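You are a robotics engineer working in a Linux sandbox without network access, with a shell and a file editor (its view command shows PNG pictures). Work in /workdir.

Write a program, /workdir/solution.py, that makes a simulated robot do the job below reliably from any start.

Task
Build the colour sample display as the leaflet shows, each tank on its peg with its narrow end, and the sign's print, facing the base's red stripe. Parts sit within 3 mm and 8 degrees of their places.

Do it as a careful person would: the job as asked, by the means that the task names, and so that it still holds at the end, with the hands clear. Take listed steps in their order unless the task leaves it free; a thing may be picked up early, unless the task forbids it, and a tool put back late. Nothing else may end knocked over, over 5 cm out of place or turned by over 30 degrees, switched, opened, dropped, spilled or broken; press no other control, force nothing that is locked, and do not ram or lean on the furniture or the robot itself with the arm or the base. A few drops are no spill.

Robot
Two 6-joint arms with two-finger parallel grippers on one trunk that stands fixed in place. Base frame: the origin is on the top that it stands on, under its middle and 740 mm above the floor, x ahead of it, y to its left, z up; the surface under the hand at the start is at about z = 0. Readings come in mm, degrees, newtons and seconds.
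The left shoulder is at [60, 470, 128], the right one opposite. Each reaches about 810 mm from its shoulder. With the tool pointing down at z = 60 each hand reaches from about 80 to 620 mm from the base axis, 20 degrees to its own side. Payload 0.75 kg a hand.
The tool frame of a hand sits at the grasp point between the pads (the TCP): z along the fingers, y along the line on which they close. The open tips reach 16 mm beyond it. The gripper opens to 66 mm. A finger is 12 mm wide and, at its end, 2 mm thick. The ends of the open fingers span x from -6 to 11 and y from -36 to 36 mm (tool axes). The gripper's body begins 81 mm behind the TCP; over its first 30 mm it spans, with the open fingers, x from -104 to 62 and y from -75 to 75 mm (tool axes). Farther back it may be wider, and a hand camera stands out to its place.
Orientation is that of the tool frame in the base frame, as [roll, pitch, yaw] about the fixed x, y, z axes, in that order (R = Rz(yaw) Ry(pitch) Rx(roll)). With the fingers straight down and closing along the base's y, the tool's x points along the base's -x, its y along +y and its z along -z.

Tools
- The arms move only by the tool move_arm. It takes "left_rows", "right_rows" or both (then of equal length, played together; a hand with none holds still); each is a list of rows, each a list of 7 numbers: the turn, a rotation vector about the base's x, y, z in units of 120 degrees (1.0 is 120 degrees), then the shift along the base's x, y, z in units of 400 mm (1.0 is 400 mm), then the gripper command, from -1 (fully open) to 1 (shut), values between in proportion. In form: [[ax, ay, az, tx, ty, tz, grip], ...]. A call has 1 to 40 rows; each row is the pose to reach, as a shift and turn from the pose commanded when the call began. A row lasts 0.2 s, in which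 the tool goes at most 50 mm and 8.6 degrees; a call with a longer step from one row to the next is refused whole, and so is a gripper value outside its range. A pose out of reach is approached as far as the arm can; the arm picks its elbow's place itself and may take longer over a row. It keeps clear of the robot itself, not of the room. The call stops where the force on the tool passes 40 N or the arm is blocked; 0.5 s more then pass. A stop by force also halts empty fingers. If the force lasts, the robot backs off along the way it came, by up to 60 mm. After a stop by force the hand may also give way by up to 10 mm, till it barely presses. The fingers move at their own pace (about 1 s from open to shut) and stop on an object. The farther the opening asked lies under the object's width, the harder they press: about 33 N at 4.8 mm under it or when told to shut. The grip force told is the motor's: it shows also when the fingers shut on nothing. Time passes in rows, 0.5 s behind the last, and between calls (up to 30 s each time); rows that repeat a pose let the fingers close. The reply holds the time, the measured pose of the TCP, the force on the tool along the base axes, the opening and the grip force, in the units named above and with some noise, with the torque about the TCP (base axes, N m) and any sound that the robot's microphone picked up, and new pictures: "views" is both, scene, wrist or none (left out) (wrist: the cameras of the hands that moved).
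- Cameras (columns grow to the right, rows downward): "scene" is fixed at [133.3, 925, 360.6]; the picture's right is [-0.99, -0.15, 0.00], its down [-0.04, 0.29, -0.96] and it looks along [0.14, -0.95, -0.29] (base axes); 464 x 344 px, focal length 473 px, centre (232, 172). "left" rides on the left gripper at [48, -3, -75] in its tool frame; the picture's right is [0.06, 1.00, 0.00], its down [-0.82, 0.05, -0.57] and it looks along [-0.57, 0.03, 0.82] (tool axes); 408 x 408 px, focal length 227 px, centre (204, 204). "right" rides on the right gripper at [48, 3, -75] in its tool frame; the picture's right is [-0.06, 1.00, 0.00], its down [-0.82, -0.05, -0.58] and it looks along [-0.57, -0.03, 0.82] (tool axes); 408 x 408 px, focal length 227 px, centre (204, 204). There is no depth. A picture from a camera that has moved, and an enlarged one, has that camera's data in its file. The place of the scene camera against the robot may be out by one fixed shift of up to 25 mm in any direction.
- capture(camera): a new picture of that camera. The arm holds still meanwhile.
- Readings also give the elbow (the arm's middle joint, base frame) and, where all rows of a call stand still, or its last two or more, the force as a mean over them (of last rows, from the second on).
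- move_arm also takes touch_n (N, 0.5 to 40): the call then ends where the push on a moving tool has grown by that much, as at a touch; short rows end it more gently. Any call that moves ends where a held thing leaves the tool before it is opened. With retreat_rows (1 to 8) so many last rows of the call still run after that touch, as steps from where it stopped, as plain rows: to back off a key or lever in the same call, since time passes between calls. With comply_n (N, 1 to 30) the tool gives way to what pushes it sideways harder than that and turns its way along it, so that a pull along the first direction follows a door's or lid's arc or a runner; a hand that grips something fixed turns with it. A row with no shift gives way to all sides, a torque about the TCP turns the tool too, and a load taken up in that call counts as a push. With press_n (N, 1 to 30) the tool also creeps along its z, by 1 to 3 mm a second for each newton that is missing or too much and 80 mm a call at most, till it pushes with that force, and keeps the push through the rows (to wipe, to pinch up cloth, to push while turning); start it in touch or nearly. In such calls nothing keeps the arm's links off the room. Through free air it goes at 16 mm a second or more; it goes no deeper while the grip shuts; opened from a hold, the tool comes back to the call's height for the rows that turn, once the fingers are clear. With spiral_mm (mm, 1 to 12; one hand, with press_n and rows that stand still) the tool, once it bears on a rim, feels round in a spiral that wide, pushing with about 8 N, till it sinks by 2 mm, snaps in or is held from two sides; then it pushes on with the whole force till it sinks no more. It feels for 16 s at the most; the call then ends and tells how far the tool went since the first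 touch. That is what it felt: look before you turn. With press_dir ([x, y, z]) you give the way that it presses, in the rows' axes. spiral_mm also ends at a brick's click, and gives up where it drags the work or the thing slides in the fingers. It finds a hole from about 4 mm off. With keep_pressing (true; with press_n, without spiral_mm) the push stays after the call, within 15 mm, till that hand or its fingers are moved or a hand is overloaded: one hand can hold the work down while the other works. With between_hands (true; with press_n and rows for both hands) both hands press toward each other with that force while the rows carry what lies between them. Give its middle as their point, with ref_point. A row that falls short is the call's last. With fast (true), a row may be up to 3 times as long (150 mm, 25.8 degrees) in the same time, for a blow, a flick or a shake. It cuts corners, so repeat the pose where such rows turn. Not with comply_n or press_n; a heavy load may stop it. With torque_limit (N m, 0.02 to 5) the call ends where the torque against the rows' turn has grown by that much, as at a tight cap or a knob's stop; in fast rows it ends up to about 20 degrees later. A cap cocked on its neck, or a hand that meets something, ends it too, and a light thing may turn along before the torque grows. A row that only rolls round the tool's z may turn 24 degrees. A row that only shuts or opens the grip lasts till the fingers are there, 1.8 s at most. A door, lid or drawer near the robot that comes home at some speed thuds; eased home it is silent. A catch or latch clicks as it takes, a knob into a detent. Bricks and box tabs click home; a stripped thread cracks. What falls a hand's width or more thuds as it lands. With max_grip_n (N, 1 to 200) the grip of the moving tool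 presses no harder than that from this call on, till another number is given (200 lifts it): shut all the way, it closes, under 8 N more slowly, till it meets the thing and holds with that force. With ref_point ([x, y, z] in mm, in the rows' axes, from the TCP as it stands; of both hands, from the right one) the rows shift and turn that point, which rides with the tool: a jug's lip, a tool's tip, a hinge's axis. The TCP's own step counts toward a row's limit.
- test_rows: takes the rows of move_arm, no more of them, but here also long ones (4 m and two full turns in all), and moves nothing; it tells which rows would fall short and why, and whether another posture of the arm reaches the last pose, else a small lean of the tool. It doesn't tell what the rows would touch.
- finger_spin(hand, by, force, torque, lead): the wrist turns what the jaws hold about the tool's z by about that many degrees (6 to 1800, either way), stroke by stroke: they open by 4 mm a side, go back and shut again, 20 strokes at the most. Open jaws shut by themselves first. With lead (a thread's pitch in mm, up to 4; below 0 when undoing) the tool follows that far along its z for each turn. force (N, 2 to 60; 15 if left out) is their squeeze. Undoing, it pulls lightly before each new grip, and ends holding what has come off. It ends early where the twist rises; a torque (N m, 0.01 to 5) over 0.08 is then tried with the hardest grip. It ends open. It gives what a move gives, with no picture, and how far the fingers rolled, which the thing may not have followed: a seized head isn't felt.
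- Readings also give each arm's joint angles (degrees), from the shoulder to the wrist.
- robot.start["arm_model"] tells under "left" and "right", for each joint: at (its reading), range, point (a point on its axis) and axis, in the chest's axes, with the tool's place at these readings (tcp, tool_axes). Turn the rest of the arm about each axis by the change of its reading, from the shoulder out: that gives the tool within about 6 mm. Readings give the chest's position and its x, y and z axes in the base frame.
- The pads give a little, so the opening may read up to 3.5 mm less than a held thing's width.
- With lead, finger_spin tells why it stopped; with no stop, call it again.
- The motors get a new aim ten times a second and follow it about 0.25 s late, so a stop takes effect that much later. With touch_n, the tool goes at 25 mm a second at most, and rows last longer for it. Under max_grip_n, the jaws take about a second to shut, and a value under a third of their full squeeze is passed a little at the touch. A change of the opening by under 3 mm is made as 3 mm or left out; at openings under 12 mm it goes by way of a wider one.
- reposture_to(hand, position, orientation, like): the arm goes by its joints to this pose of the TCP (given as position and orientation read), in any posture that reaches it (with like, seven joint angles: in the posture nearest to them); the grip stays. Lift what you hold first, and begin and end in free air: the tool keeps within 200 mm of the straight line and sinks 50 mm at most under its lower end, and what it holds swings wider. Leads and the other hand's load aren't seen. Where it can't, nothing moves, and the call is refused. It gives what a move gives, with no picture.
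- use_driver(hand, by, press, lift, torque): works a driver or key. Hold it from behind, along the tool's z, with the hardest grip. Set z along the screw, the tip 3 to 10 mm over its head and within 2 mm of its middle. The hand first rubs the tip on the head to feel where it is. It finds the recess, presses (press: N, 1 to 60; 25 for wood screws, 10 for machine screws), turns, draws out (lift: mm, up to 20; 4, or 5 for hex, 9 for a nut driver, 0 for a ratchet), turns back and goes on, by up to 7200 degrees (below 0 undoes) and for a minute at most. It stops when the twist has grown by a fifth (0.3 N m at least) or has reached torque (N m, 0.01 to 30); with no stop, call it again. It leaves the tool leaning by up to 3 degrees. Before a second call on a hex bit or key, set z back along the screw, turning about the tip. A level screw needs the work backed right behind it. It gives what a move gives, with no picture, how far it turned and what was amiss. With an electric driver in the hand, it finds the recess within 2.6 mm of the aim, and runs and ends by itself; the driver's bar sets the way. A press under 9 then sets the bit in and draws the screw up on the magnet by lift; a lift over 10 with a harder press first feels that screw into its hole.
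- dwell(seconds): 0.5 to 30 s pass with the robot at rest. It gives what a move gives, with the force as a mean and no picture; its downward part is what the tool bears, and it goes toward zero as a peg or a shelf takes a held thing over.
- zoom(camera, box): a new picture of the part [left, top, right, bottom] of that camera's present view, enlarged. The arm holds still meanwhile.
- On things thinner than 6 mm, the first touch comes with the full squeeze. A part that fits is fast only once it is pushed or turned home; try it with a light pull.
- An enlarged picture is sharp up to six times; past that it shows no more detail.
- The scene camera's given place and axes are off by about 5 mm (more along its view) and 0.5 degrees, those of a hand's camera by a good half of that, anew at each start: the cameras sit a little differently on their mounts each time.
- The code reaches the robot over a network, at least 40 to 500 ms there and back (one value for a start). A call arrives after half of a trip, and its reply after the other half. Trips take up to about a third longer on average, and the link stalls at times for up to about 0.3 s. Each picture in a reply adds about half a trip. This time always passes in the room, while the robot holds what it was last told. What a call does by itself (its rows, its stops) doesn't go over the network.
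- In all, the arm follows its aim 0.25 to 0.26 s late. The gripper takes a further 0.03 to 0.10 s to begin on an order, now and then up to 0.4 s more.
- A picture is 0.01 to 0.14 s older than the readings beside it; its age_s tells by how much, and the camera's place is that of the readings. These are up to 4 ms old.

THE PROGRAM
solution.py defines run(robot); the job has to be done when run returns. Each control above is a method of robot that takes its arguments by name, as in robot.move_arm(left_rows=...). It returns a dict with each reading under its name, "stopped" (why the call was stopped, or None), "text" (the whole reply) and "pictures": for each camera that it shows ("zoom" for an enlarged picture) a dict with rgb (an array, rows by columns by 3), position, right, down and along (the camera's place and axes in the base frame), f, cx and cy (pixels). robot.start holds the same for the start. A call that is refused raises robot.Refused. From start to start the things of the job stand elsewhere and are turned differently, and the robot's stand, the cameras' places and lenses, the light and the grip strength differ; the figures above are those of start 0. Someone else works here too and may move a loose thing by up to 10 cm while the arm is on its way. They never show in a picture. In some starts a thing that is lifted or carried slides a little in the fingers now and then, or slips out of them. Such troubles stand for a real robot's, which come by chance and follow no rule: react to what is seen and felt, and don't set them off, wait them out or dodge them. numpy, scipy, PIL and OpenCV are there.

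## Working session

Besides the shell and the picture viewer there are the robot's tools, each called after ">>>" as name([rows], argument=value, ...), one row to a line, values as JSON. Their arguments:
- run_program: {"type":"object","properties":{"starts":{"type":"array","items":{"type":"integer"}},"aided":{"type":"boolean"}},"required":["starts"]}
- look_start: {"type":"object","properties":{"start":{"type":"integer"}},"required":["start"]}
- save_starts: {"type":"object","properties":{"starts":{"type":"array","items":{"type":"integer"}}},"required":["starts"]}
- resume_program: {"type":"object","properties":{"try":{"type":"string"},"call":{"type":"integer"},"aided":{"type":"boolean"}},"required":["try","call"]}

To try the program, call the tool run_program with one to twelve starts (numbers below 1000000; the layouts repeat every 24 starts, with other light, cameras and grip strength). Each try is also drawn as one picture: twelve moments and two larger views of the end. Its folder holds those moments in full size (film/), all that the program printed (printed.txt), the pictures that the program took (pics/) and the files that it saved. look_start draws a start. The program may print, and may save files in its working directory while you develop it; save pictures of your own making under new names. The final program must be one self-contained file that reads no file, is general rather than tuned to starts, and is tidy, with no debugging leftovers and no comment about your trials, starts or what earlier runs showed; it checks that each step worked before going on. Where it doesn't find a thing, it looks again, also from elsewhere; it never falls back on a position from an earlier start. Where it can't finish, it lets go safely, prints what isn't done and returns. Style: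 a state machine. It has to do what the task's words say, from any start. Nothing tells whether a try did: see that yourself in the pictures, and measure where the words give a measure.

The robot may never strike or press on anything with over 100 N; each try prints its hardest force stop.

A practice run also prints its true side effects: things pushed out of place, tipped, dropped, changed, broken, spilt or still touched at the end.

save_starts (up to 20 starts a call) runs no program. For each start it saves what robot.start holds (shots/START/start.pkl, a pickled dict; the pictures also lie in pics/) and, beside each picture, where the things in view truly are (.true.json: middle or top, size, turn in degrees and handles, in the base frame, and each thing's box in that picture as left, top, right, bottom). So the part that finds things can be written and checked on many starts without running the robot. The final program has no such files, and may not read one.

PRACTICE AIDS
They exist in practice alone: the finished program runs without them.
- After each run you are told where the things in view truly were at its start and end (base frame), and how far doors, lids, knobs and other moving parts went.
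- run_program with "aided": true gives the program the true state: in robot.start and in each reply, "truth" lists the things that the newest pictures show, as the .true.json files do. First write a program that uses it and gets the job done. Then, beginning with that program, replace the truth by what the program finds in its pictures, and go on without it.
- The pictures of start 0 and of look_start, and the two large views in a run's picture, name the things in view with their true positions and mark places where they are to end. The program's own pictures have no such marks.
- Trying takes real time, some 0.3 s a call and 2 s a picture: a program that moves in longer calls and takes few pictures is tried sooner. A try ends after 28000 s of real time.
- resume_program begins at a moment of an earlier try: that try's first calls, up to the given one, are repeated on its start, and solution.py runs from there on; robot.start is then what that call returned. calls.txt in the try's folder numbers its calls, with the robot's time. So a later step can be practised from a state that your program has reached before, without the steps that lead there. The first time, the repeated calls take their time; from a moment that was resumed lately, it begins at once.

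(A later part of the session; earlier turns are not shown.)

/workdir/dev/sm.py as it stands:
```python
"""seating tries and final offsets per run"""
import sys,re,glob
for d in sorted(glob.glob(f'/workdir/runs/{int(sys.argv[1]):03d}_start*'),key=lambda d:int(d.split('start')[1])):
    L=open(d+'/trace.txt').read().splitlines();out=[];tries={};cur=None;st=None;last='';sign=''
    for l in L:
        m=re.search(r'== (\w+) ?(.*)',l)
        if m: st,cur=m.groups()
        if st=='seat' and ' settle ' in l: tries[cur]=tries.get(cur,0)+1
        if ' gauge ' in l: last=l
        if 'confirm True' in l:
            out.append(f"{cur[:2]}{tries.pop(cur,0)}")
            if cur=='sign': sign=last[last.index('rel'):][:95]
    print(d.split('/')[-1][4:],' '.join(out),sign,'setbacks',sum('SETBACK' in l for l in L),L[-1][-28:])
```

>>> run_program(starts=[172,173,174,175,176,177,178,179,180,181,182,183])

```text
start 172: the program ran to its end; ended at 1070 s after 621 calls; force stops 0; side effects: none; picture: runs/027_start172/film.png
truly, at the start (base frame, mm): black display base middle [298.0, -23.0, 10.0], turned -83.0 degrees; stepped side panel middle [329.0, 344.0, 64.0], turned -87.0 degrees; stepped side panel middle [327.0, 389.0, 64.0], turned -87.0 degrees; pegged shelf middle [412.0, 225.0, 23.0], turned 4.0 degrees; pegged shelf middle [391.0, -226.0, 23.0], turned 2.0 degrees; red sample tank middle [509.0, -420.0, 13.0], turned -90.0 degrees; orange sample tank middle [436.0, -331.0, 13.0], turned -73.0 degrees; yellow sample tank middle [301.0, -491.0, 13.0], turned -167.0 degrees; green sample tank middle [275.0, -311.0, 13.0], turned -57.0 degrees; blue sample tank middle [353.0, -393.0, 13.0], turned -22.0 degrees; purple sample tank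 middle [565.0, -361.0, 13.0], turned -84.0 degrees; black sample tank middle [197.0, -402.0, 13.0], turned -11.0 degrees; white sample tank middle [468.0, -113.0, 13.0], turned -130.0 degrees; teal header sign middle [322.0, 299.0, 40.0], turned 3.0 degrees; shelf rest middle [367.0, 228.0, 8.0], turned -12.0 degrees; shelf rest middle [391.0, -226.0, 8.0], turned 2.0 degrees
truly, at the end (base frame, mm): black display base middle [298.0, -22.0, 10.0], turned -83.0 degrees; stepped side panel middle [294.0, 92.0, 66.0], turned -84.0 degrees; stepped side panel middle [320.0, -134.0, 66.0], turned -84.0 degrees; pegged shelf middle [326.0, -19.0, 95.0], turned 97.0 degrees; pegged shelf middle [263.0, -26.0, 57.0], turned 97.0 degrees; red sample tank middle [253.0, 55.0, 69.0], turned -82.0 degrees; orange sample tank middle [259.0, 1.0, 69.0], turned -82.0 degrees; yellow sample tank middle [266.0, -53.0, 69.0], turned -86.0 degrees; green sample tank middle [272.0, -106.0, 69.0], turned -82.0 degrees; blue sample tank middle [316.0, 61.0, 107.0], turned -83.0 degrees; purple sample tank middle [323.0, 8.0, 107.0], turned -83.0 degrees; black sample tank middle [329.0, -46.0, 107.0], turned -85.0 degrees; white sample tank middle [336.0, -99.0, 107.0], turned -85.0 degrees; teal header sign middle [367.0, -14.0, 132.0], turned -83.0 degrees; teal vinyl stripe middle [402.0, 486.0, 70.0], turned -180.0 degrees; slotted rack middle [319.0, 344.0, 9.0], turned -87.0 degrees

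start 173: the program ran to its end; ended at 967 s after 633 calls; force stops 0; side effects: none; picture: runs/027_start173/film.png
truly, at the start (base frame, mm): black display base middle [304.0, 12.0, 10.0], turned 178.0 degrees; stepped side panel middle [461.0, 352.0, 64.0], turned -102.0 degrees; stepped side panel middle [471.0, 396.0, 64.0], turned -102.0 degrees; pegged shelf middle [377.0, 170.0, 23.0], turned 2.0 degrees; pegged shelf middle [247.0, -176.0, 7.0], turned -163.0 degrees; red sample tank middle [499.0, -142.0, 13.0], turned 159.0 degrees; orange sample tank middle [438.0, -378.0, 13.0], turned -66.0 degrees; yellow sample tank middle [582.0, -478.0, 13.0], turned 27.0 degrees; green sample tank middle [529.0, -393.0, 13.0], turned 63.0 degrees; blue sample tank middle [448.0, -285.0, 13.0], turned 85.0 degrees; purple sample tank middle [572.0, -284.0, 13.0], turned -118.0 degrees; black sample tank middle [198.0, -412.0, 13.0], turned 35.0 degrees; white sample tank middle [231.0, -327.0, 13.0], turned -124.0 degrees; teal header sign middle [443.0, 310.0, 40.0], turned -12.0 degrees; shelf rest middle [377.0, 170.0, 8.0], turned 2.0 degrees; shelf rest middle [376.0, -214.0, 8.0], turned -3.0 degrees
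truly, at the end (base frame, mm): black display base middle [304.0, 12.0, 10.0], turned 178.0 degrees; stepped side panel middle [418.0, -1.0, 66.0], turned 178.0 degrees; stepped side panel middle [190.0, 7.0, 66.0], turned 178.0 degrees; pegged shelf middle [306.0, 49.0, 57.0], turned 178.0 degrees; pegged shelf middle [303.0, -16.0, 95.0], turned -2.0 degrees; red sample tank middle [387.0, 45.0, 69.0], turned 178.0 degrees; orange sample tank middle [333.0, 48.0, 69.0], turned 178.0 degrees; yellow sample tank middle [279.0, 50.0, 69.0], turned 178.0 degrees; green sample tank middle [225.0, 52.0, 69.0], turned 178.0 degrees; blue sample tank middle [384.0, -18.0, 107.0], turned 178.0 degrees; purple sample tank middle [330.0, -16.0, 107.0], turned 178.0 degrees; black sample tank middle [277.0, -14.0, 107.0], turned 178.0 degrees; white sample tank middle [222.0, -12.0, 107.0], turned 178.0 degrees; teal header sign middle [303.0, -57.0, 132.0], turned 178.0 degrees; teal vinyl stripe middle [402.0, 486.0, 70.0], turned -180.0 degrees; short black film piece middle [380.0, 562.0, 70.0], turned -180.0 degrees

start 174: the program ran to its end; ended at 966 s after 634 calls; force stops 0; side effects: none; picture: runs/027_start174/film.png
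truly, at the start (base frame, mm): black display base middle [271.0, 43.0, 10.0], turned 168.0 degrees; stepped side panel middle [341.0, 355.0, 64.0], turned -74.0 degrees; stepped side panel middle [329.0, 398.0, 64.0], turned -74.0 degrees; pegged shelf middle [377.0, 225.0, 23.0], turned -7.0 degrees; pegged shelf middle [277.0, -129.0, 17.0], turned -179.0 degrees; red sample tank middle [359.0, -441.0, 13.0], turned 4.0 degrees; orange sample tank middle [316.0, -305.0, 13.0], turned -180.0 degrees; yellow sample tank middle [664.0, -272.0, 13.0], turned -105.0 degrees; green sample tank middle [215.0, -264.0, 13.0], turned -149.0 degrees; blue sample tank middle [20.0, -305.0, 13.0], turned 22.0 degrees; purple sample tank middle [483.0, -250.0, 13.0], turned -76.0 degrees; black sample tank middle [363.0, -226.0, 13.0], turned -92.0 degrees; white sample tank middle [427.0, -348.0, 13.0], turned 72.0 degrees; teal header sign middle [345.0, 309.0, 40.0], turned 16.0 degrees; shelf rest middle [356.0, -153.0, 8.0], turned 9.0 degrees; shelf rest middle [364.0, 221.0, 8.0], turned 16.0 degrees
truly, at the end (base frame, mm): black display base middle [271.0, 43.0, 10.0], turned 168.0 degrees; stepped side panel middle [381.0, 11.0, 66.0], turned 168.0 degrees; stepped side panel middle [157.0, 57.0, 66.0], turned 168.0 degrees; pegged shelf middle [265.0, 16.0, 95.0], turned 168.0 degrees; pegged shelf middle [278.0, 79.0, 57.0], turned 168.0 degrees; red sample tank middle [357.0, 62.0, 69.0], turned 168.0 degrees; orange sample tank middle [305.0, 73.0, 69.0], turned 168.0 degrees; yellow sample tank middle [252.0, 84.0, 69.0], turned 169.0 degrees; green sample tank middle [199.0, 95.0, 69.0], turned 168.0 degrees; blue sample tank middle [345.0, -1.0, 107.0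], turned 169.0 degrees; purple sample tank middle [292.0, 10.0, 107.0], turned 169.0 degrees; black sample tank middle [239.0, 21.0, 107.0], turned 169.0 degrees; white sample tank middle [186.0, 32.0, 107.0], turned 168.0 degrees; teal header sign middle [256.0, -26.0, 132.0], turned 168.0 degrees; teal vinyl stripe middle [352.0, 536.0, 70.0], turned -180.0 degrees; slotted rack middle [330.0, 352.0, 9.0], turned -74.0 degrees

start 175: the program ran to its end; ended at 1285 s after 679 calls; force stops 0; side effects: none; picture: runs/027_start175/film.png
truly, at the start (base frame, mm): black display base middle [271.0, 36.0, 10.0], turned -87.0 degrees; stepped side panel middle [442.0, 392.0, 64.0], turned -86.0 degrees; stepped side panel middle [439.0, 437.0, 64.0], turned -86.0 degrees; pegged shelf middle [277.0, 242.0, 23.0], turned 1.0 degrees; pegged shelf middle [192.0, -170.0, 23.0], turned -7.0 degrees; red sample tank middle [376.0, -386.0, 13.0], turned 160.0 degrees; orange sample tank middle [610.0, -208.0, 13.0], turned 12.0 degrees; yellow sample tank middle [514.0, -234.0, 13.0], turned -60.0 degrees; green sample tank middle [140.0, -320.0, 13.0], turned -100.0 degrees; blue sample tank middle [415.0, -8.0, 13.0], turned -97.0 degrees; purple sample tank middle [527.0, -377.0, 13.0], turned 81.0 degrees; black sample tank middle [225.0, -402.0, 13.0], turned 105.0 degrees; white sample tank middle [390.0, -278.0, 13.0], turned -70.0 degrees; teal header sign middle [437.0, 347.0, 40.0], turned 4.0 degrees; shelf rest middle [277.0, 242.0, 8.0], turned 1.0 degrees; shelf rest middle [234.0, -187.0, 8.0], turned -5.0 degrees
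truly, at the end (base frame, mm): black display base middle [271.0, 36.0, 10.0], turned -87.0 degrees; stepped side panel middle [273.0, 151.0, 66.0], turned -87.0 degrees; stepped side panel middle [286.0, -77.0, 66.0], turned -87.0 degrees; pegged shelf middle [299.0, 38.0, 95.0], turned 93.0 degrees; pegged shelf middle [235.0, 35.0, 57.0], turned 93.0 degrees; red sample tank middle [231.0, 115.0, 69.0], turned -88.0 degrees; orange sample tank middle [234.0, 62.0, 69.0], turned -87.0 degrees; yellow sample tank middle [237.0, 8.0, 69.0], turned -86.0 degrees; green sample tank middle [240.0, -46.0, 69.0], turned -85.0 degrees; blue sample tank middle [294.0, 119.0, 107.0], turned -86.0 degrees; purple sample tank middle [298.0, 66.0, 107.0], turned -87.0 degrees; black sample tank middle [301.0, 12.0, 107.0], turned -87.0 degrees; white sample tank middle [304.0, -42.0, 107.0], turned -86.0 degrees; teal header sign middle [341.0, 39.0, 132.0], turned -87.0 degrees; teal vinyl stripe middle [352.0, 536.0, 70.0], turned -180.0 degrees; slotted rack middle [433.0, 392.0, 9.0], turned -86.0 degrees

start 176: the program ran to its end; ended at 1343 s after 692 calls; force stops 0; side effects: none; picture: runs/027_start176/film.png
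truly, at the start (base frame, mm): black display base middle [256.0, 36.0, 10.0], turned -149.0 degrees; stepped side panel middle [357.0, 396.0, 64.0], turned -83.0 degrees; stepped side panel middle [351.0, 441.0, 64.0], turned -83.0 degrees; pegged shelf middle [310.0, 213.0, 16.0], turned 178.0 degrees; pegged shelf middle [407.0, -174.0, 23.0], turned 2.0 degrees; red sample tank middle [191.0, -364.0, 13.0], turned 151.0 degrees; orange sample tank middle [626.0, -257.0, 13.0], turned -17.0 degrees; yellow sample tank middle [490.0, -27.0, 13.0], turned -32.0 degrees; green sample tank middle [324.0, -277.0, 13.0], turned 138.0 degrees; blue sample tank middle [113.0, -247.0, 13.0], turned 167.0 degrees; purple sample tank middle [400.0, -341.0, 13.0], turned -117.0 degrees; black sample tank middle [196.0, -450.0, 13.0], turned 162.0 degrees; white sample tank middle [448.0, -434.0, 13.0], turned -75.0 degrees; teal header sign middle [353.0, 350.0, 40.0], turned 7.0 degrees; short black film piece middle [380.0, 612.0, 70.0], turned -180.0 degrees; long black film piece middle [434.0, 693.0, 70.0], turned -180.0 degrees
truly, at the end (base frame, mm): black display base middle [256.0, 36.0, 10.0], turned -149.0 degrees; stepped side panel middle [358.0, 87.0, 66.0], turned -149.0 degrees; stepped side panel middle [164.0, -32.0, 66.0], turned -149.0 degrees; pegged shelf middle [271.0, 11.0, 95.0], turned -149.0 degrees; pegged shelf middle [237.0, 66.0, 57.0], turned -148.0 degrees; red sample tank middle [306.0, 108.0, 69.0], turned -150.0 degrees; orange sample tank middle [260.0, 80.0, 69.0], turned -149.0 degrees; yellow sample tank middle [214.0, 52.0, 69.0], turned -149.0 degrees; green sample tank middle [168.0, 24.0, 69.0], turned -146.0 degrees;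 blue sample tank middle [340.0, 53.0, 107.0], turned -149.0 degrees; purple sample tank middle [294.0, 26.0, 107.0], turned -149.0 degrees; black sample tank middle [248.0, -2.0, 107.0], turned -149.0 degrees; white sample tank middle [202.0, -31.0, 107.0], turned -148.0 degrees; teal header sign middle [292.0, -24.0, 132.0], turned -149.0 degrees; teal vinyl stripe middle [402.0, 536.0, 70.0], turned -180.0 degrees; slotted rack middle [347.0, 395.0, 9.0], turned -83.0 degrees

start 177: the program ran to its end; ended at 1138 s after 671 calls; force stops 0; side effects: none; picture: runs/027_start177/film.png
truly, at the start (base frame, mm): black display base middle [273.0, 15.0, 10.0], turned 165.0 degrees; stepped side panel middle [451.0, 401.0, 64.0], turned -98.0 degrees; stepped side panel middle [458.0, 446.0, 64.0], turned -98.0 degrees; pegged shelf middle [428.0, 187.0, 23.0], turned -3.0 degrees; pegged shelf middle [262.0, -172.0, 23.0], turned 4.0 degrees; red sample tank middle [465.0, -376.0, 13.0], turned -110.0 degrees; orange sample tank middle [446.0, -311.0, 13.0], turned -126.0 degrees; yellow sample tank middle [523.0, -264.0, 13.0], turned 153.0 degrees; green sample tank middle [291.0, -423.0, 13.0], turned -10.0 degrees; blue sample tank middle [363.0, -273.0, 13.0], turned -153.0 degrees; purple sample tank middle [619.0, -260.0, 13.0], turned -128.0 degrees; black sample tank middle [96.0, -302.0, 13.0], turned -139.0 degrees; white sample tank middle [486.0, -108.0, 13.0], turned 35.0 degrees; teal header sign middle [436.0, 358.0, 40.0], turned -8.0 degrees; shelf rest middle [385.0, 201.0, 8.0], turned -11.0 degrees; shelf rest middle [352.0, -173.0, 8.0], turned 3.0 degrees
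truly, at the end (base frame, mm): black display base middle [273.0, 15.0, 10.0], turned 165.0 degrees; stepped side panel middle [381.0, -23.0, 66.0], turned 165.0 degrees; stepped side panel middle [160.0, 36.0, 66.0], turned 165.0 degrees; pegged shelf middle [282.0, 50.0, 57.0], turned 165.0 degrees; pegged shelf middle [265.0, -12.0, 95.0], turned 165.0 degrees; red sample tank middle [360.0, 29.0, 69.0], turned 164.0 degrees; orange sample tank middle [308.0, 43.0, 69.0], turned 165.0 degrees; yellow sample tank middle [256.0, 57.0, 69.0], turned 165.0 degrees; green sample tank middle [204.0, 71.0, 69.0], turned 165.0 degrees; blue sample tank middle [343.0, -33.0, 107.0], turned 163.0 degrees; purple sample tank middle [291.0, -18.0, 107.0], turned 165.0 degrees; black sample tank middle [239.0, -5.0, 107.0], turned 165.0 degrees; white sample tank middle [187.0, 9.0, 107.0], turned 165.0 degrees; teal header sign middle [256.0, -52.0, 132.0], turned 165.0 degrees; teal vinyl stripe middle [402.0, 536.0, 70.0], turned -180.0 degrees; short black film piece middle [380.0, 612.0, 70.0], turned -180.0 degrees

start 178: the program ran to its end; ended at 956 s after 609 calls; force stops 0; side effects: none; picture: runs/027_start178/film.png
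truly, at the start (base frame, mm): black display base middle [416.0, -7.0, 10.0], turned -77.0 degrees; stepped side panel middle [388.0, 354.0, 64.0], turned -76.0 degrees; stepped side panel middle [377.0, 397.0, 64.0], turned -76.0 degrees; pegged shelf middle [374.0, 206.0, 23.0], turned -4.0 degrees; pegged shelf middle [373.0, -235.0, 23.0], turned 3.0 degrees; red sample tank middle [278.0, -324.0, 13.0], turned 41.0 degrees; orange sample tank middle [466.0, -338.0, 13.0], turned 179.0 degrees; yellow sample tank middle [543.0, -486.0, 13.0], turned -143.0 degrees; green sample tank middle [190.0, -170.0, 13.0], turned -168.0 degrees; blue sample tank middle [411.0, -409.0, 13.0], turned 27.0 degrees; purple sample tank middle [569.0, -298.0, 13.0], turned 97.0 degrees; black sample tank middle [204.0, -420.0, 13.0], turned 163.0 degrees; white sample tank middle [200.0, -65.0, 13.0], turned -70.0 degrees; teal header sign middle [391.0, 308.0, 40.0], turned 14.0 degrees; shelf rest middle [373.0, -235.0, 8.0], turned 3.0 degrees; sample display leaflet middle [659.0, 9.0, 133.0], turned -93.0 degrees
truly, at the end (base frame, mm): black display base middle [416.0, -7.0, 10.0], turned -76.0 degrees; stepped side panel middle [398.0, 107.0, 66.0], turned -76.0 degrees; stepped side panel middle [451.0, -115.0, 66.0], turned -76.0 degrees; pegged shelf middle [381.0, -14.0, 57.0], turned -77.0 degrees; pegged shelf middle [443.0, 0.0, 95.0], turned 104.0 degrees; red sample tank middle [362.0, 64.0, 69.0], turned -77.0 degrees; orange sample tank middle [375.0, 12.0, 69.0], turned -77.0 degrees; yellow sample tank middle [387.0, -41.0, 69.0], turned -78.0 degrees; green sample tank middle [400.0, -93.0, 69.0], turned -78.0 degrees; blue sample tank middle [424.0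, 79.0, 107.0], turned -76.0 degrees; purple sample tank middle [437.0, 27.0, 107.0], turned -76.0 degrees; black sample tank middle [449.0, -26.0, 107.0], turned -76.0 degrees; white sample tank middle [462.0, -78.0, 107.0], turned -76.0 degrees; teal header sign middle [484.0, 9.0, 132.0], turned -76.0 degrees; teal vinyl stripe middle [402.0, 486.0, 70.0], turned -180.0 degrees; short black film piece middle [380.0, 562.0, 70.0], turned -180.0 degrees

start 179: the program ran to its end; ended at 1227 s after 636 calls; force stops 0; side effects: none; picture: runs/027_start179/film.png
truly, at the start (base frame, mm): black display base middle [216.0, -5.0, 10.0], turned 105.0 degrees; stepped side panel middle [471.0, 363.0, 64.0], turned -97.0 degrees; stepped side panel middle [476.0, 407.0, 64.0], turned -97.0 degrees; pegged shelf middle [383.0, 233.0, 23.0], turned -1.0 degrees; pegged shelf middle [430.0, -51.0, 7.0], turned -91.0 degrees; red sample tank middle [81.0, -276.0, 13.0], turned 19.0 degrees; orange sample tank middle [227.0, -279.0, 13.0], turned 139.0 degrees; yellow sample tank middle [491.0, -489.0, 13.0], turned -46.0 degrees; green sample tank middle [350.0, -514.0, 13.0], turned 22.0 degrees; blue sample tank middle [547.0, -251.0, 13.0], turned 88.0 degrees; purple sample tank middle [351.0, -370.0, 13.0], turned -85.0 degrees; black sample tank middle [320.0, -297.0, 13.0], turned 108.0 degrees; white sample tank middle [597.0, -354.0, 13.0], turned -137.0 degrees; teal header sign middle [457.0, 319.0, 40.0], turned -7.0 degrees; shelf rest middle [380.0, -220.0, 8.0], turned 0.0 degrees; sample display leaflet middle [646.0, 17.0, 133.0], turned -89.0 degrees
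truly, at the end (base frame, mm): black display base middle [216.0, -5.0, 10.0], turned 105.0 degrees; stepped side panel middle [236.0, -118.0, 66.0], turned 105.0 degrees; stepped side panel middle [178.0, 103.0, 66.0], turned 105.0 degrees; pegged shelf middle [250.0, 4.0, 57.0], turned -75.0 degrees; pegged shelf middle [189.0, -12.0, 95.0], turned 105.0 degrees; red sample tank middle [270.0, -74.0, 69.0], turned 104.0 degrees; orange sample tank middle [257.0, -22.0, 69.0], turned 103.0 degrees; yellow sample tank middle [243.0, 30.0, 69.0], turned 104.0 degrees; green sample tank middle [230.0, 82.0, 69.0], turned 105.0 degrees; blue sample tank middle [210.0, -90.0, 107.0], turned 105.0 degrees; purple sample tank middle [196.0, -38.0, 107.0], turned 105.0 degrees; black sample tank middle [182.0, 15.0, 107.0], turned 104.0 degrees; white sample tank middle [169.0, 66.0, 107.0], turned 105.0 degrees; teal header sign middle [148.0, -23.0, 132.0], turned 105.0 degrees; teal vinyl stripe middle [402.0, 486.0, 70.0], turned -180.0 degrees; short black film piece middle [380.0, 562.0, 70.0], turned -180.0 degrees

start 180: the program ran to its end; ended at 1152 s after 708 calls; force stops 0; side effects: none; picture: runs/027_start180/film.png
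truly, at the start (base frame, mm): black display base middle [253.0, -3.0, 10.0], turned 94.0 degrees; stepped side panel middle [326.0, 377.0, 64.0], turned -88.0 degrees; stepped side panel middle [325.0, 422.0, 64.0], turned -88.0 degrees; pegged shelf middle [296.0, 239.0, 23.0], turned -8.0 degrees; pegged shelf middle [462.0, -238.0, 22.0], turned 120.0 degrees; red sample tank middle [390.0, -475.0, 13.0], turned -151.0 degrees; orange sample tank middle [432.0, -46.0, 13.0], turned 16.0 degrees; yellow sample tank middle [672.0, -299.0, 13.0], turned 9.0 degrees; green sample tank middle [591.0, -431.0, 13.0], turned 143.0 degrees; blue sample tank middle [321.0, -353.0, 13.0], turned -54.0 degrees; purple sample tank middle [217.0, -309.0, 13.0], turned 148.0 degrees; black sample tank middle [208.0, -386.0, 13.0], turned -93.0 degrees; white sample tank middle [94.0, -112.0, 13.0], turned -75.0 degrees; teal header sign middle [319.0, 332.0, 40.0], turned 2.0 degrees; shelf rest middle [371.0, -223.0, 8.0], turned 3.0 degrees; slotted rack middle [317.0, 377.0, 9.0], turned -88.0 degrees
truly, at the end (base frame, mm): black display base middle [253.0, -3.0, 10.0], turned 94.0 degrees; stepped side panel middle [251.0, -117.0, 66.0], turned 94.0 degrees; stepped side panel middle [236.0, 110.0, 66.0], turned 94.0 degrees; pegged shelf middle [289.0, -1.0, 57.0], turned -86.0 degrees; pegged shelf middle [225.0, -5.0, 95.0], turned -86.0 degrees; red sample tank middle [295.0, -81.0, 69.0], turned 94.0 degrees; orange sample tank middle [291.0, -27.0, 69.0], turned 94.0 degrees; yellow sample tank middle [288.0, 27.0, 69.0], turned 94.0 degrees; green sample tank middle [284.0, 80.0, 69.0], turned 95.0 degrees; blue sample tank middle [231.0, -86.0, 107.0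], turned 94.0 degrees; purple sample tank middle [227.0, -32.0, 107.0], turned 94.0 degrees; black sample tank middle [224.0, 22.0, 107.0], turned 93.0 degrees; white sample tank middle [220.0, 76.0, 107.0], turned 94.0 degrees; teal header sign middle [183.0, -6.0, 132.0], turned 94.0 degrees; teal vinyl stripe middle [402.0, 486.0, 70.0], turned -180.0 degrees; slotted rack middle [316.0, 377.0, 9.0], turned -88.0 degrees

start 181: the program ran to its end; ended at 983 s after 615 calls; force stops 0; side effects: none; picture: runs/027_start181/film.png
truly, at the start (base frame, mm): black display base middle [279.0, 33.0, 10.0], turned -23.0 degrees; stepped side panel middle [350.0, 407.0, 64.0], turned -75.0 degrees; stepped side panel middle [338.0, 450.0, 64.0], turned -75.0 degrees; pegged shelf middle [237.0, 244.0, 23.0], turned 3.0 degrees; pegged shelf middle [334.0, -204.0, 23.0], turned 1.0 degrees; red sample tank middle [141.0, -209.0, 13.0], turned -99.0 degrees; orange sample tank middle [419.0, -272.0, 13.0], turned 76.0 degrees; yellow sample tank middle [516.0, -437.0, 13.0], turned 89.0 degrees; green sample tank middle [115.0, -296.0, 13.0], turned -113.0 degrees; blue sample tank middle [388.0, -367.0, 13.0], turned -87.0 degrees; purple sample tank middle [224.0, -395.0, 13.0], turned 171.0 degrees; black sample tank middle [254.0, -305.0, 13.0], turned 124.0 degrees; white sample tank middle [526.0, -237.0, 13.0], turned -143.0 degrees; teal header sign middle [353.0, 361.0, 40.0], turned 15.0 degrees; shelf rest middle [334.0, -204.0, 8.0], turned 1.0 degrees; shelf rest middle [237.0, 244.0, 8.0], turned 3.0 degrees
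truly, at the end (base frame, mm): black display base middle [279.0, 33.0, 10.0], turned -23.0 degrees; stepped side panel middle [178.0, 87.0, 66.0], turned -23.0 degrees; stepped side panel middle [388.0, -3.0, 66.0], turned -23.0 degrees; pegged shelf middle [266.0, 0.0, 57.0], turned -23.0 degrees; pegged shelf middle [291.0, 60.0, 95.0], turned -23.0 degrees; red sample tank middle [192.0, 32.0, 69.0], turned -23.0 degrees; orange sample tank middle [241.0, 10.0, 69.0], turned -24.0 degrees; yellow sample tank middle [291.0, -10.0, 69.0], turned -24.0 degrees; green sample tank middle [341.0, -31.0, 69.0], turned -24.0 degrees; blue sample tank middle [216.0, 92.0, 107.0], turned -24.0 degrees; purple sample tank middle [266.0, 70.0, 107.0], turned -23.0 degrees; black sample tank middle [316.0, 49.0, 107.0], turned -23.0 degrees; white sample tank middle [365.0, 28.0, 107.0], turned -24.0 degrees; teal header sign middle [308.0, 98.0, 132.0], turned -23.0 degrees; teal vinyl stripe middle [352.0, 536.0, 70.0], turned -180.0 degrees; slotted rack middle [341.0, 403.0, 9.0], turned -75.0 degrees

start 182: the program ran to its end; ended at 1169 s after 632 calls; force stops 0; side effects: none; picture: runs/027_start182/film.png
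truly, at the start (base frame, mm): black display base middle [359.0, 4.0, 10.0], turned -22.0 degrees; stepped side panel middle [485.0, 358.0, 64.0], turned -83.0 degrees; stepped side panel middle [479.0, 403.0, 64.0], turned -83.0 degrees; pegged shelf middle [288.0, 211.0, 21.0], turned -3.0 degrees; pegged shelf middle [352.0, -224.0, 23.0], turned 0.0 degrees; red sample tank middle [216.0, -505.0, 13.0], turned 29.0 degrees; orange sample tank middle [407.0, -460.0, 13.0], turned 151.0 degrees; yellow sample tank middle [594.0, -407.0, 13.0], turned 107.0 degrees; green sample tank middle [218.0, -329.0, 13.0], turned -23.0 degrees; blue sample tank middle [656.0, -288.0, 13.0], turned 167.0 degrees; purple sample tank middle [505.0, -371.0, 13.0], turned 51.0 degrees; black sample tank middle [341.0, -340.0, 13.0], turned -147.0 degrees; white sample tank middle [554.0, -296.0, 13.0], turned 128.0 degrees; teal header sign middle [481.0, 312.0, 40.0], turned 7.0 degrees; shelf rest middle [352.0, -224.0, 8.0], turned 0.0 degrees; shelf rest middle [397.0, 221.0, 8.0], turned -1.0 degrees
truly, at the end (base frame, mm): black display base middle [360.0, 5.0, 10.0], turned -21.0 degrees; stepped side panel middle [257.0, 55.0, 66.0], turned -21.0 degrees; stepped side panel middle [469.0, -28.0, 66.0], turned -21.0 degrees; pegged shelf middle [370.0, 31.0, 95.0], turned -21.0 degrees; pegged shelf middle [347.0, -28.0, 57.0], turned 159.0 degrees; red sample tank middle [272.0, 1.0, 69.0], turned -21.0 degrees; orange sample tank middle [323.0, -18.0, 69.0], turned -22.0 degrees; yellow sample tank middle [373.0, -38.0, 69.0], turned -21.0 degrees; green sample tank middle [423.0, -58.0, 69.0], turned -22.0 degrees; blue sample tank middle [295.0, 61.0, 107.0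], turned -22.0 degrees; purple sample tank middle [346.0, 41.0, 107.0], turned -22.0 degrees; black sample tank middle [396.0, 22.0, 107.0], turned -23.0 degrees; white sample tank middle [446.0, 2.0, 107.0], turned -22.0 degrees; teal header sign middle [385.0, 70.0, 132.0], turned -21.0 degrees; teal vinyl stripe middle [402.0, 486.0, 70.0], turned -180.0 degrees; short black film piece middle [380.0, 562.0, 70.0], turned -180.0 degrees

start 183: the program ran to its end; ended at 988 s after 605 calls; force stops 0; side effects: none; picture: runs/027_start183/film.png
truly, at the start (base frame, mm): black display base middle [271.0, -20.0, 10.0], turned 63.0 degrees; stepped side panel middle [355.0, 338.0, 64.0], turned -102.0 degrees; stepped side panel middle [365.0, 382.0, 64.0], turned -102.0 degrees; pegged shelf middle [396.0, 195.0, 23.0], turned 3.0 degrees; pegged shelf middle [283.0, -234.0, 22.0], turned -1.0 degrees; red sample tank middle [374.0, -366.0, 13.0], turned -7.0 degrees; orange sample tank middle [632.0, -227.0, 13.0], turned -49.0 degrees; yellow sample tank middle [261.0, -524.0, 13.0], turned -96.0 degrees; green sample tank middle [363.0, -507.0, 13.0], turned 117.0 degrees; blue sample tank middle [230.0, -334.0, 13.0], turned 69.0 degrees; purple sample tank middle [594.0, -331.0, 13.0], turned 139.0 degrees; black sample tank middle [289.0, -400.0, 13.0], turned 113.0 degrees; white sample tank middle [470.0, -58.0, 13.0], turned -163.0 degrees; teal header sign middle [336.0, 296.0, 40.0], turned -12.0 degrees; shelf rest middle [380.0, -220.0, 8.0], turned 0.0 degrees; shelf rest middle [396.0, 195.0, 8.0], turned 3.0 degrees
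truly, at the end (base frame, mm): black display base middle [272.0, -20.0, 10.0], turned 63.0 degrees; stepped side panel middle [212.0, -118.0, 66.0], turned 63.0 degrees; stepped side panel middle [316.0, 85.0, 66.0], turned 63.0 degrees; pegged shelf middle [304.0, -36.0, 57.0], turned -117.0 degrees; pegged shelf middle [247.0, -8.0, 95.0], turned 63.0 degrees; red sample tank middle [268.0, -108.0, 69.0], turned 63.0 degrees; orange sample tank middle [292.0, -60.0, 69.0], turned 62.0 degrees; yellow sample tank middle [317.0, -12.0, 69.0], turned 63.0 degrees; green sample tank middle [342.0, 36.0, 69.0], turned 64.0 degrees; blue sample tank middle [210.0, -79.0, 107.0], turned 63.0 degrees; purple sample tank middle [235.0, -31.0, 107.0], turned 64.0 degrees; black sample tank middle [259.0, 17.0, 107.0], turned 62.0 degrees; white sample tank middle [284.0, 64.0, 107.0], turned 62.0 degrees; teal header sign middle [209.0, 11.0, 132.0], turned 63.0 degrees; teal vinyl stripe middle [402.0, 486.0, 70.0], turned -180.0 degrees; short black film piece middle [380.0, 562.0, 70.0], turned -180.0 degrees
```

```bash
cd /workdir/dev; python3 sm.py 27; grep "SETBACK" ../runs/027_start*/trace.txt | cut -c9-; cat ../runs/027_start*/printed.txt | head
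```

```text
start172 si1 si1 sh1 sh1 bl1 pu1 bl1 wh1 re1 or1 ye1 gr1 si2 rel [ 0.5 -0.   0.  -0.2  0.3  0.1] true  0.8s setbacks 1 [621 1070s] END 13 cpu 175
start173 si1 si1 sh1 sh1 bl1 pu1 bl1 wh1 re1 or1 ye1 gr1 si2 rel [ 0.4  0.1 -0.1 -0.5  0.1 -0. ] true  1.1s setbacks 1 [633 967s] END 13 cpu 159
start174 si1 si1 sh1 sh1 bl1 pu1 bl1 wh1 re1 or1 ye1 gr1 si2 rel [-0.3 -0.   0.1  0.6 -0.  -0. ] true  1.2s setbacks 0 [634 966s] END 13 cpu 160
start175 si1 si1 sh1 sh1 bl1 pu1 bl1 wh1 re1 or1 ye1 gr1 si2 rel [-0.3 -0.  -0.   0.4 -0.1 -0.1] true  1.2s setbacks 1 [679 1285s] END 13 cpu 312
start176 si1 si1 sh1 sh1 bl1 pu1 bl1 wh1 re1 or1 ye1 gr1 si2 rel [ 0.9  0.2 -0.   0.2  0.2  0.4] true  1.2s setbacks 1 [692 1343s] END 13 cpu 352
start177 si1 si1 sh1 sh1 bl1 pu1 bl1 wh1 re1 or2 ye1 gr1 si2 rel [-0.4 -0.   0.1 -0.8 -0.3 -0. ] true  1.1s setbacks 3 [671 1138s] END 13 cpu 200
start178 si1 si1 sh1 sh1 bl1 pu1 bl1 wh1 re1 or1 ye1 gr1 si2 rel [ 0.1 -0.1  0.   0.3  0.2  0. ] true  1.3s setbacks 0 [609 956s] END 13 cpu 166
start179 si1 si1 sh1 sh1 bl1 pu1 bl1 wh1 re1 or1 ye1 gr1 si2 rel [ 0.1  0.   0.  -0.7 -0.   0.3] true  1.0s setbacks 1 [636 1227s] END 13 cpu 160
start180 si1 si1 sh1 sh2 bl1 pu1 bl1 wh1 re1 or1 ye1 gr1 si11 rel [ 0.4  0.3 -0.   0.3  0.3  0.1] true  1.0s setbacks 0 [708 1152s] END 13 cpu 188
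start181 si1 si1 sh1 sh1 bl1 pu1 bl1 wh1 re1 or1 ye1 gr1 si2 rel [-0.7 -0.1 -0.2  0.2 -0.2  0. ] true  1.0s setbacks 1 [615 983s] END 13 cpu 228
start182 si1 si1 sh1 sh1 bl1 pu1 bl1 wh1 re1 or1 ye1 gr1 si2 rel [ 0.9 -0.  -0.1 -0.1 -0.   0.2] true  1.2s setbacks 1 [632 1169s] END 13 cpu 222
start183 si1 si1 sh1 sh1 bl1 pu1 bl1 wh1 re1 or1 ye1 gr1 si2 rel [-0.1  0.   0.   0.1  0.2  0. ] true  1.1s setbacks 1 [605 988s] END 13 cpu 227
027_start172/trace.txt:[374 659s] !!! SETBACK the fingers did not shut on the part openings [66.0, 0.0]
027_start173/trace.txt:[472 716s] !!! SETBACK the part has shifted too far for this hold openings [44.8, 27.7]
027_start175/trace.txt:[127 274s] !!! SETBACK the part has shifted too far for this hold openings [5.1, 66.0]
027_start176/trace.txt:[198 373s] !!! SETBACK stopped in row 5 (left hand): the held thing left the tool; the commanded pose is now the measured one openings [0.0, 66.0]
027_start177/trace.txt:[319 572s] !!! SETBACK the part has shifted too far for this hold openings [66.0, 27.9]
027_start177/trace.txt:[379 680s] !!! SETBACK stopped in row 1 (right hand): the held thing left the tool; the commanded pose is now the measured one openings [66.0, 0.0]
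027_start177/trace.txt:[513 873s] !!! SETBACK the fingers did not shut on the part openings [66.0, 0.0]
027_start179/trace.txt:[532 1040s] !!! SETBACK the part has shifted too far for this hold openings [43.9, 27.8]
027_start181/trace.txt:[366 588s] !!! SETBACK the part is not where it was openings [44.9, 44.9]
027_start182/trace.txt:[350 636s] !!! SETBACK stopped in row 1 (right hand): the held thing left the tool; the commanded pose is now the measured one openings [44.8, 0.0]
027_start183/trace.txt:[240 398s] !!! SETBACK the fingers did not shut on the part openings [66.0, 0.0]
```

```bash
cd /workdir; sed -n '/== find_part sign/,$p' runs/027_start180/trace.txt | cut -c1-200 | sed 's/ true .*//'
```

```text
[585 997s] == find_part sign
[588 1004s]  recognise sign True [319.3 333.3   3.4] y2.3 t0.3 d [-1.  -0.1  0.1 -1.6 -0.7  0.5] q [0.88] 0.1s
[588 1004s]  plan ('2.6', 'left', 'D', 3, array([ 0.,  0., 44.]), 'lean 0', 'goal [185.3  -6.8  96.1]') 0.3s
[588 1004s] == pick sign
[591 1013s]  recognise sign True [319.3 330.8   0.1] y2.3 t1.5 d [-1.2  0.1  0.  -0.  -2.5 -3.3] q [0.96] 0.4s
[594 1018s]   settle 2 steps, off 0.7 F 3.1
[595 1019s]   closed 1.9
[597 1022s]  plan ('1.2', 'left', 'D', 3, array([-0.1,  0. , 43.5]), 'lean 0', 'goal [185.3  -6.8  96.1]') 0.1s
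[597 1022s] == seat sign
[600 1032s]   observer True 2.0s
[602 1032s]   gauge a0.93/276/1.9 a0.91/781/0.5 q 0.90/408 slid [0.1 0.2 0.1 0.1 0.6 2.6] rel [ 0.  -0.3 -0.1  1.4  1.1 80.3]
[605 1035s]   gauge a0.90/228/1.7 a0.90/708/0.7 q 0.88/299 slid [-0.2  0.1  0.   0.1 -0.2  1.1] rel [-0.1 -0.3 -0.2 -1.1  0.1 40.1]
[608 1040s]   settle 3 steps, off 0.9 F 3.5
[612 1045s]   press 4 steps [0.1 1.4 0. ] -3.6 F [  4.2 -15.5   1.9]
[614 1045s]   gauge a0.90/176/1.9 a0.89/604/0.8 q 0.88/276 slid [-0.3  0.1  0.   0.1 -0.4  0.6] rel [ 0.2 -0.1 -0.2  1.2 -0.3 16.6]
[617 1051s]   press 3 steps [0.5 1.3 0. ] -3.2 F [ 1.6 -4.8  4.1]
[619 1051s]   gauge a0.94/180/1.6 a0.90/582/1.0 q 0.87/230 slid [ 0.2  0.1  0.1  0.  -0.1  0.3] rel [-0.1 -0.3 -0.1  1.2 -0.4  3.3]
[624 1058s]   settle 5 steps, off 1.0 F 4.6
[626 1058s]   gauge a0.94/180/1.5 a0.90/582/1.0 q 0.87/235 slid [-0.3  0.1  0.1  0.1 -0.3  0. ] rel [-0.1  0.6  0.   0.2  0.1  1.9]
[626 1058s]   settle 0 steps, off 1.1 F 4.6
[628 1058s]   gauge a0.94/179/1.5 a0.90/584/1.0 q 0.86/232 slid [-0.   0.1  0.1  0.1 -0.2  0. ] rel [-0.1  0.6  0.   0.   0.1  1.9]
[628 1058s]   settle 0 steps, off 1.1 F 4.6
[630 1058s]   gauge a0.94/180/1.6 a0.90/581/0.9 q 0.85/228 slid [-0.   0.1  0.1  0.1 -0.3  0.1] rel [-0.1  0.6  0.  -0.3  0.1  1.9]
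[634 1066s]   gauge a0.88/223/1.5 a0.91/720/0.9 q 0.93/328 slid [ 0.5  0.3 -0.   0.1  0.5  0.5] rel [ 0.  -0.3 -0.2  0.9 -0.3 45.9]
[638 1072s]   settle 4 steps, off 1.1 F 1.5
[643 1078s]   press 5 steps [ 0.2 -0.7  0. ] -2.7 F [-0.1 -3.2  3.1]
[645 1078s]   gauge a0.90/175/1.6 a0.89/598/0.9 q 0.87/278 slid [-0.1  0.1 -0.   0.  -0.4  0.2] rel [-0.1  0.2  0.1 -1.2 -0.2 17.4]
[651 1087s]   press 6 steps [ 0.3 -1.5  0. ] -1.9 F [ 1.3 -1.4  3.2]
[653 1087s]   gauge a0.94/180/1.9 a0.90/578/0.8 q 0.86/228 slid [ 0.   0.1 -0.   0.  -0.1 -0.1] rel [ 0.  -0.1  0.2 -1.5 -0.1  3.7]
[660 1097s]   settle 7 steps, off 1.4 F 2.2
[662 1097s]   gauge a0.94/178/1.3 a0.90/579/0.5 q 0.86/231 slid [-0.3  0.1  0.2  0.   0.1 -0.6] rel [ 0.3  0.5  0.1 -0.1 -0.1  1.9]
[662 1097s]   settle 0 steps, off 1.1 F 2.2
[664 1097s]   gauge a0.94/178/1.3 a0.89/574/0.5 q 0.86/230 slid [0.1 0.1 0.1 0.  0.1 0.1] rel [ 0.2  0.4  0.  -0.  -0.1  2. ]
[664 1097s]   settle 0 steps, off 1.2 F 2.2
[666 1097s]   gauge a0.94/179/1.3 a0.90/580/0.4 q 0.87/231 slid [-0.1  0.1  0.1  0.  -0.1  0.1] rel [ 0.2  0.5  0.  -0.1 -0.1  2.1]
[670 1105s]   gauge a0.90/227/1.7 a0.91/707/0.3 q 0.87/298 slid [-0.1  0.1  0.1  0.  -0.1  0.2] rel [ 0.2  0.  -0.   1.  -0.1 41.1]
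[675 1113s]   settle 5 steps, off 0.9 F -0.1
[680 1118s]   press 5 steps [ 0.3 -1.   0. ] -2.5 F [ 1.2 -3.2  5.4]
[682 1118s]   gauge a0.84/164/1.7 a0.88/594/2.3 q 0.91/282 slid [ 3.4  0.5  0.1 -0.1  2.9 -3.6] rel [ 0.1 -3.3  0.2  1.4  1.  13.6]
[692 1132s]   press 10 steps [ 0.7 -1.2  0. ] -3.7 F [-0.1 -4.3  6.7]
[694 1132s]   gauge a0.92/175/1.8 a0.83/548/0.3 q 0.87/273 slid [0.9 0.3 0.1 0.  0.6 1.6] rel [-0.  -0.7 -0.2  0.1 -0.3  4.1]
[695 1135s]   settle 1 steps, off 0.8 F 3.4
[697 1135s]   gauge a0.94/177/1.5 a0.89/584/0.9 q 0.88/269 slid [ 0.   0.1  0.1  0.1 -0.2  0.9] rel [ 0.1 -0.3 -0.2 -0.4  0.1  2.7]
[699 1139s]   settle 2 steps, off 1.1 F 2.9
[701 1139s]   gauge a0.93/179/1.6 a0.89/585/1.0 q 0.88/270 slid [0.1 0.1 0.1 0.  0.1 0.5] rel [ 0.1 -0.  -0.1  0.2  0.2  2.4]
[706 1144s]   gauge a0.92/439/1.8 a0.88/639/0.9 q 0.89/488 slid [-0.3  0.4  0.  -0.2  0.2  0.2] rel [ 0.4  0.3 -0.   0.3  0.3  0.1]
[706 1144s]   confirm True
[706 1144s] == finish 
[708 1152s] END 13 cpu 188
```

```bash
cd /workdir; for f in runs/02[3-7]_start*/trace.txt; do n=$(sed -n '/== seat sign/,$p' $f | grep -c "settle 0 steps"); [ $n -gt 0 ] && echo -n "$(basename $(dirname $f)):$n "; done; echo; sed -n '/== seat sign/,$p' runs/025_start159/trace.txt | cut -c1-200 | sed 's/ true .*//; s/a0.* rel/rel/'; sed -n '/== seat sign/,$p' runs/025_start151/trace.txt | cut -c1-200 | sed 's/ true .*//; s/a0.* rel/rel/'
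```

```text
027_start180:4 
[583 972s] == seat sign
[588 984s]   observer True 1.5s
[590 984s]   gauge rel [ 0.7  0.4  0.3 -1.7 -0.1 67.6]
[593 986s]   gauge rel [ 0.6 -0.1  0.2  1.6  1.6 40.1]
[596 991s]   settle 3 steps, off 0.8 F 3.9
[604 1000s]   press 8 steps [-1.2 -3.1  0. ] -2.6 F [-1.2  1.3  4.9]
[606 1000s]   gauge rel [ 0.1 -4.9 -0.3  0.5 -0.1 17.6]
[610 1003s]   gauge rel [ 0.2 -0.6  0.4  1.1  0.6 38.6]
[615 1010s]   settle 5 steps, off 0.7 F -4.8
[621 1017s]   press 6 steps [ 0.2 -0.9  0. ] 7.0 F [ 2.3 -2.7 11.6]
[623 1017s]   gauge rel [ 0.   0.1  0.1  0.2 -1.2 27.7]
[627 1020s]   gauge rel [ 0.1  0.1  0.3 -0.4 -0.5 42.7]
[635 1031s]   settle 8 steps, off 1.1 F 1.4
[639 1035s]   press 4 steps [-1.2  1.2  0. ] -3.3 F [  5.2 -11.6   0.6]
[641 1035s]   gauge rel [ 0.2 -0.1 -0.1  0.4  2.  16.3]
[645 1041s]   press 4 steps [-0.3  0.9  0. ] -2.7 F [-0.7  0.1  2.5]
[647 1041s]   gauge rel [0.3 0.2 0.1 0.5 1.1 3.2]
[654 1050s]   settle 7 steps, off 1.1 F -2.6
[656 1050s]   gauge rel [ 0.2 -0.3  0.1  1.5  0.7  2.1]
[664 1060s]   settle 8 steps, off 0.8 F 0.6
[666 1060s]   gauge rel [-0.  -0.2  0.   0.3 -0.5  1.2]
[671 1065s]   gauge rel [ 2.4 -6.9 -0.8  5.   2.2 10.6]
[671 1065s]   gauge rel [-1.3 -6.6 -0.9  5.8  0.6 10.7]
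[671 1065s]   confirm False
[671 1065s] !!! SETBACK the part is not home openings [18.0, 65.7]
[671 1065s] == find_part sign
[675 1080s]  recognise sign True [209.8  10.1 110.5] y62.2 t7.1 d [ 0.9  1.1 -0.3  0.  -5.2  3.6] q [0.87] 0.5s
[675 1080s]  plan ('2.1', 'left', 'D', 3, array([ 0. ,  0. , 46.1]), 'lean 30', 'goal [208.1   9.7  96.1]') 0.3s
[675 1080s] == pick sign
[679 1089s]  recognise sign True [210.4   9.8 111. ] y62.7 t7.3 d [-0.2 -0.9  0.4  0.6 -0.2  0.6] q [0.89] 0.1s
[683 1094s]   settle 3 steps, off 2.0 F 3.2
[684 1095s]   closed 1.8
[686 1098s]  plan ('0.8', 'left', 'D', 3, array([ 0. ,  0. , 42.7]), 'lean 30', 'goal [208.1   9.7  96.1]') 0.1s
[686 1098s] == seat sign
[690 1106s]   observer True 2.0s
[692 1106s]   gauge rel [ 0.4  0.1  0.2  1.7  1.1 75.7]
[695 1108s]   gauge rel [-0.1  0.7  0.   0.2 -1.6 43.7]
[698 1113s]   settle 3 steps, off 0.5 F 0.9
[702 1117s]   press 4 steps [-0.2  1.4  0. ] -3.0 F [ 0.5 -1.9  2.8]
[704 1117s]   gauge rel [ 0.3 -0.4 -0.   1.5  1.3 17.1]
[708 1123s]   press 4 steps [-0.6  0.8  0. ] -3.6 F [ 0.1 -0.2  3.5]
[710 1123s]   gauge rel [ 0.  -0.4  0.1  0.7  0.8  2.6]
[718 1133s]   settle 8 steps, off 0.8 F -4.1
[720 1133s]   gauge rel [ 0.4 -0.4  0.1  0.6  0.9  1.7]
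[725 1138s]   gauge rel [ 0.5 -0.1  0.   0.1  0.9  0.2]
[725 1138s]   confirm True
[725 1138s] == finish 
[727 1146s] END 13 cpu 216
[564 1156s] == seat sign
[570 1178s]   observer True 2.1s
[572 1178s]   gauge rel [ 0.1  1.6 -0.2 -1.1 -0.5 75.2]
[575 1182s]   gauge rel [ 0.   0.6  0.1  0.5  0.2 41.3]
[581 1192s]   settle 6 steps, off 1.4 F -2.8
[586 1200s]   press 5 steps [-0.1  0.7  0. ] -2.0 F [-2.   1.6  2.6]
[588 1200s]   gauge rel [-0.1  4.1  0.4 -8.3 -0.3 18.3]
[592 1206s]   gauge rel [-0.4  0.2  0.  -0.1  0.1 38.9]
[594 1211s]   settle 2 steps, off 0.8 F 1.6
[599 1219s]   press 5 steps [0.2 0.6 0. ] -2.9 F [ 1.6 -3.3  5.4]
[601 1219s]   gauge rel [-0.4  3.7  0.2 -3.1 -0.  17.1]
[612 1237s]   press 11 steps [ 0.1 -3.6  0. ] 5.8 F [-1.  -1.2 11.5]
[614 1237s]   gauge rel [ 0.5  6.4  0.3 -2.9 -0.1 12.7]
[618 1244s]   gauge rel [ 0.  -0.4 -0.3 -0.4 -0.2 45.4]
[621 1251s]   settle 3 steps, off 0.4 F 2.4
[627 1260s]   press 6 steps [0.  0.2 0. ] -5.3 F [-1.2  2.1  2.3]
[629 1260s]   gauge rel [-1.3  4.8  0.2 -2.2 -1.5 16.7]
[633 1265s]   gauge rel [ 0.1  0.6  0.  -2.1 -0.6 41.7]
[637 1274s]   settle 4 steps, off 0.7 F -0.1
[642 1282s]   press 5 steps [-1.  -0.5  0. ] -3.4 F [-0.4 -0.1  2.6]
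[644 1282s]   gauge rel [ 1.   0.5 -0.2  0.5  1.5 15.5]
[648 1289s]   press 4 steps [ 0.9 -1.3  0. ] -2.7 F [ 0.1 -0.5  3.8]
[650 1289s]   gauge rel [-0.1 -0.2  0.2  1.3  0.5  3.5]
[659 1305s]   settle 9 steps, off 1.2 F 1.9
[661 1305s]   gauge rel [ 0.2 -0.1 -0.1 -1.   0.2  0.4]
[666 1313s]   gauge rel [ 0.   0.  -0.  -0.4  0.2 -0. ]
[666 1313s]   confirm True
[666 1313s] == finish 
[668 1323s] END 13 cpu 186
```

```bash
cd /workdir; sed -n '/== find_part sign/,/== seat sign/p' runs/025_start159/trace.txt | head -12 | cut -c1-200; sed -n 662,673p runs/025_start159/calls.txt; cat dev/replay.py | head -40; ls runs/025_start159/pics | grep png | tail -32 | tr '\n' ' '
```

```text
[571 951s] == find_part sign
[574 958s]  recognise sign True [333.3 295.5   4.9] y-12.2 t1.1 d [-0.3 -1.  -0.6  0.4 -1.5 -1. ] q [0.91] 0.4s
[574 958s]  plan ('1.8', 'left', 'D', 3, array([ 0. ,  0. , 45.3]), 'lean 15', 'goal [207.3   8.8  96.1]') 0.2s
[574 958s] == pick sign
[577 964s]  recognise sign True [333.  295.    5.1] y-11.8 t0.6 d [ 0.3  0.3  0.4 -0.3 -0.5  0.2] q [0.98] 0.1s
[580 968s]   settle 2 steps, off 1.0 F 2.6
[581 969s]   closed 1.8
[583 972s]  plan ('0.8', 'left', 'D', 3, array([-2.7,  0. , 44.7]), 'lean 15', 'goal [207.3   8.8  96.1]') 0.1s
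[583 972s] == seat sign
[671 1065s] == find_part sign
[675 1080s]  recognise sign True [209.8  10.1 110.5] y62.2 t7.1 d [ 0.9  1.1 -0.3  0.  -5.2  3.6] q [0.87] 0.5s
[675 1080s]  plan ('2.1', 'left', 'D', 3, array([ 0. ,  0. , 46.1]), 'lean 30', 'goal [208.1   9.7  96.1]') 0.3s
662 1057.8 s move_arm
663 1058.8 s move_arm
664 1059.9 s move_arm
665 1060.0 s capture
666 1060.2 s zoom
667 1062.5 s move_arm
668 1063.5 s move_arm
669 1065.4 s move_arm
670 1065.5 s zoom
671 1065.7 s zoom
672 1073.5 s move_arm
673 1075.8 s move_arm
"""rebuilds cell state and views from a run's log"""
from fake import *
class Run:
    def __init__(s,run):
        s.L=log.read(run);s.start=int(str(run).split('_')[1]);s.calls=[None];s.views={};s.states=[];s.measures=[];s.fits=[]
        for n,k,r in s.L[1:]:
            if n!='note': s.calls.append((n,k,r))
            elif k[0]=='view': s.views[k[6]]=k
            elif k[0]=='state': s.states.append(k)
            elif k[0]=='measure': s.measures.append(k)
            elif k[0]=='fit': s.fits.append(k)
        f=Fake(0);f.start=s.L[0][2];f.r=dict(f.start);s.robot=f;s.cell=Cell(f)
    def restore(s,snap,c=None):
        c=c or s.cell
        for t,(T,seated) in zip(c.things,snap['things']): t.T,t.seated,t.holder=T,seated,None
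        for a,d in zip(c.arms,snap['arms']):
            for k,v in d.items():
                if k!='part': setattr(a,k,v)
            a.part=None if d['part'] is None else c.things[d['part']]
            if a.part:
                a.part.holder=a;G=a.grasp;y=np.round(G[:3,1]);Rr=Rotation.align_vectors([y],[G[:3,1]])[0].as_matrix()@G[:3,:3];p=apply(G,PAD)*(1-abs(y))
                a.hold=Hold(a,d.get('held',pose(p-Rr@PAD,Rr)),d['width'],d.get('firm',True))
        for t,m in zip(c.things,snap.get('more',[])): t.source,t.near=m[:2]
        c.walls.T=snap['walls'];s.part=None if snap['part'] is None else c.things[snap['part']];s.plain=snap['plain']
        return c
    def view(s,n):
        k=s.views[n];c=s.restore(k[7]);a=c.left if k[1]=='left' else c.right
        v=View(a,list(s.calls[n][2]['pictures'].values())[0]);v.truth=s.calls[n][2].get('truth');v.n=n;return v
    def truth(s,n,name):
        return [t for t in s.calls[n][2].get('truth') or [] if name in t['name']]
655_left.png 656_zoom.png 659_left.png 660_right.png 673_left.png 674_right.png 677_left.png 678_right.png 691_left.png 692_zoom.png 697_left.png 698_zoom.png 706_left.png 707_zoom.png 716_left.png 717_zoom.png 721_zoom.png 722_zoom.png 727_zoom.png 731_left.png 743_left.png 744_zoom.png 746_left.png 747_zoom.png 755_left.png 756_zoom.png 761_left.png 762_zoom.png 772_left.png 773_zoom.png 777_left.png 778_zoom.png 
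```

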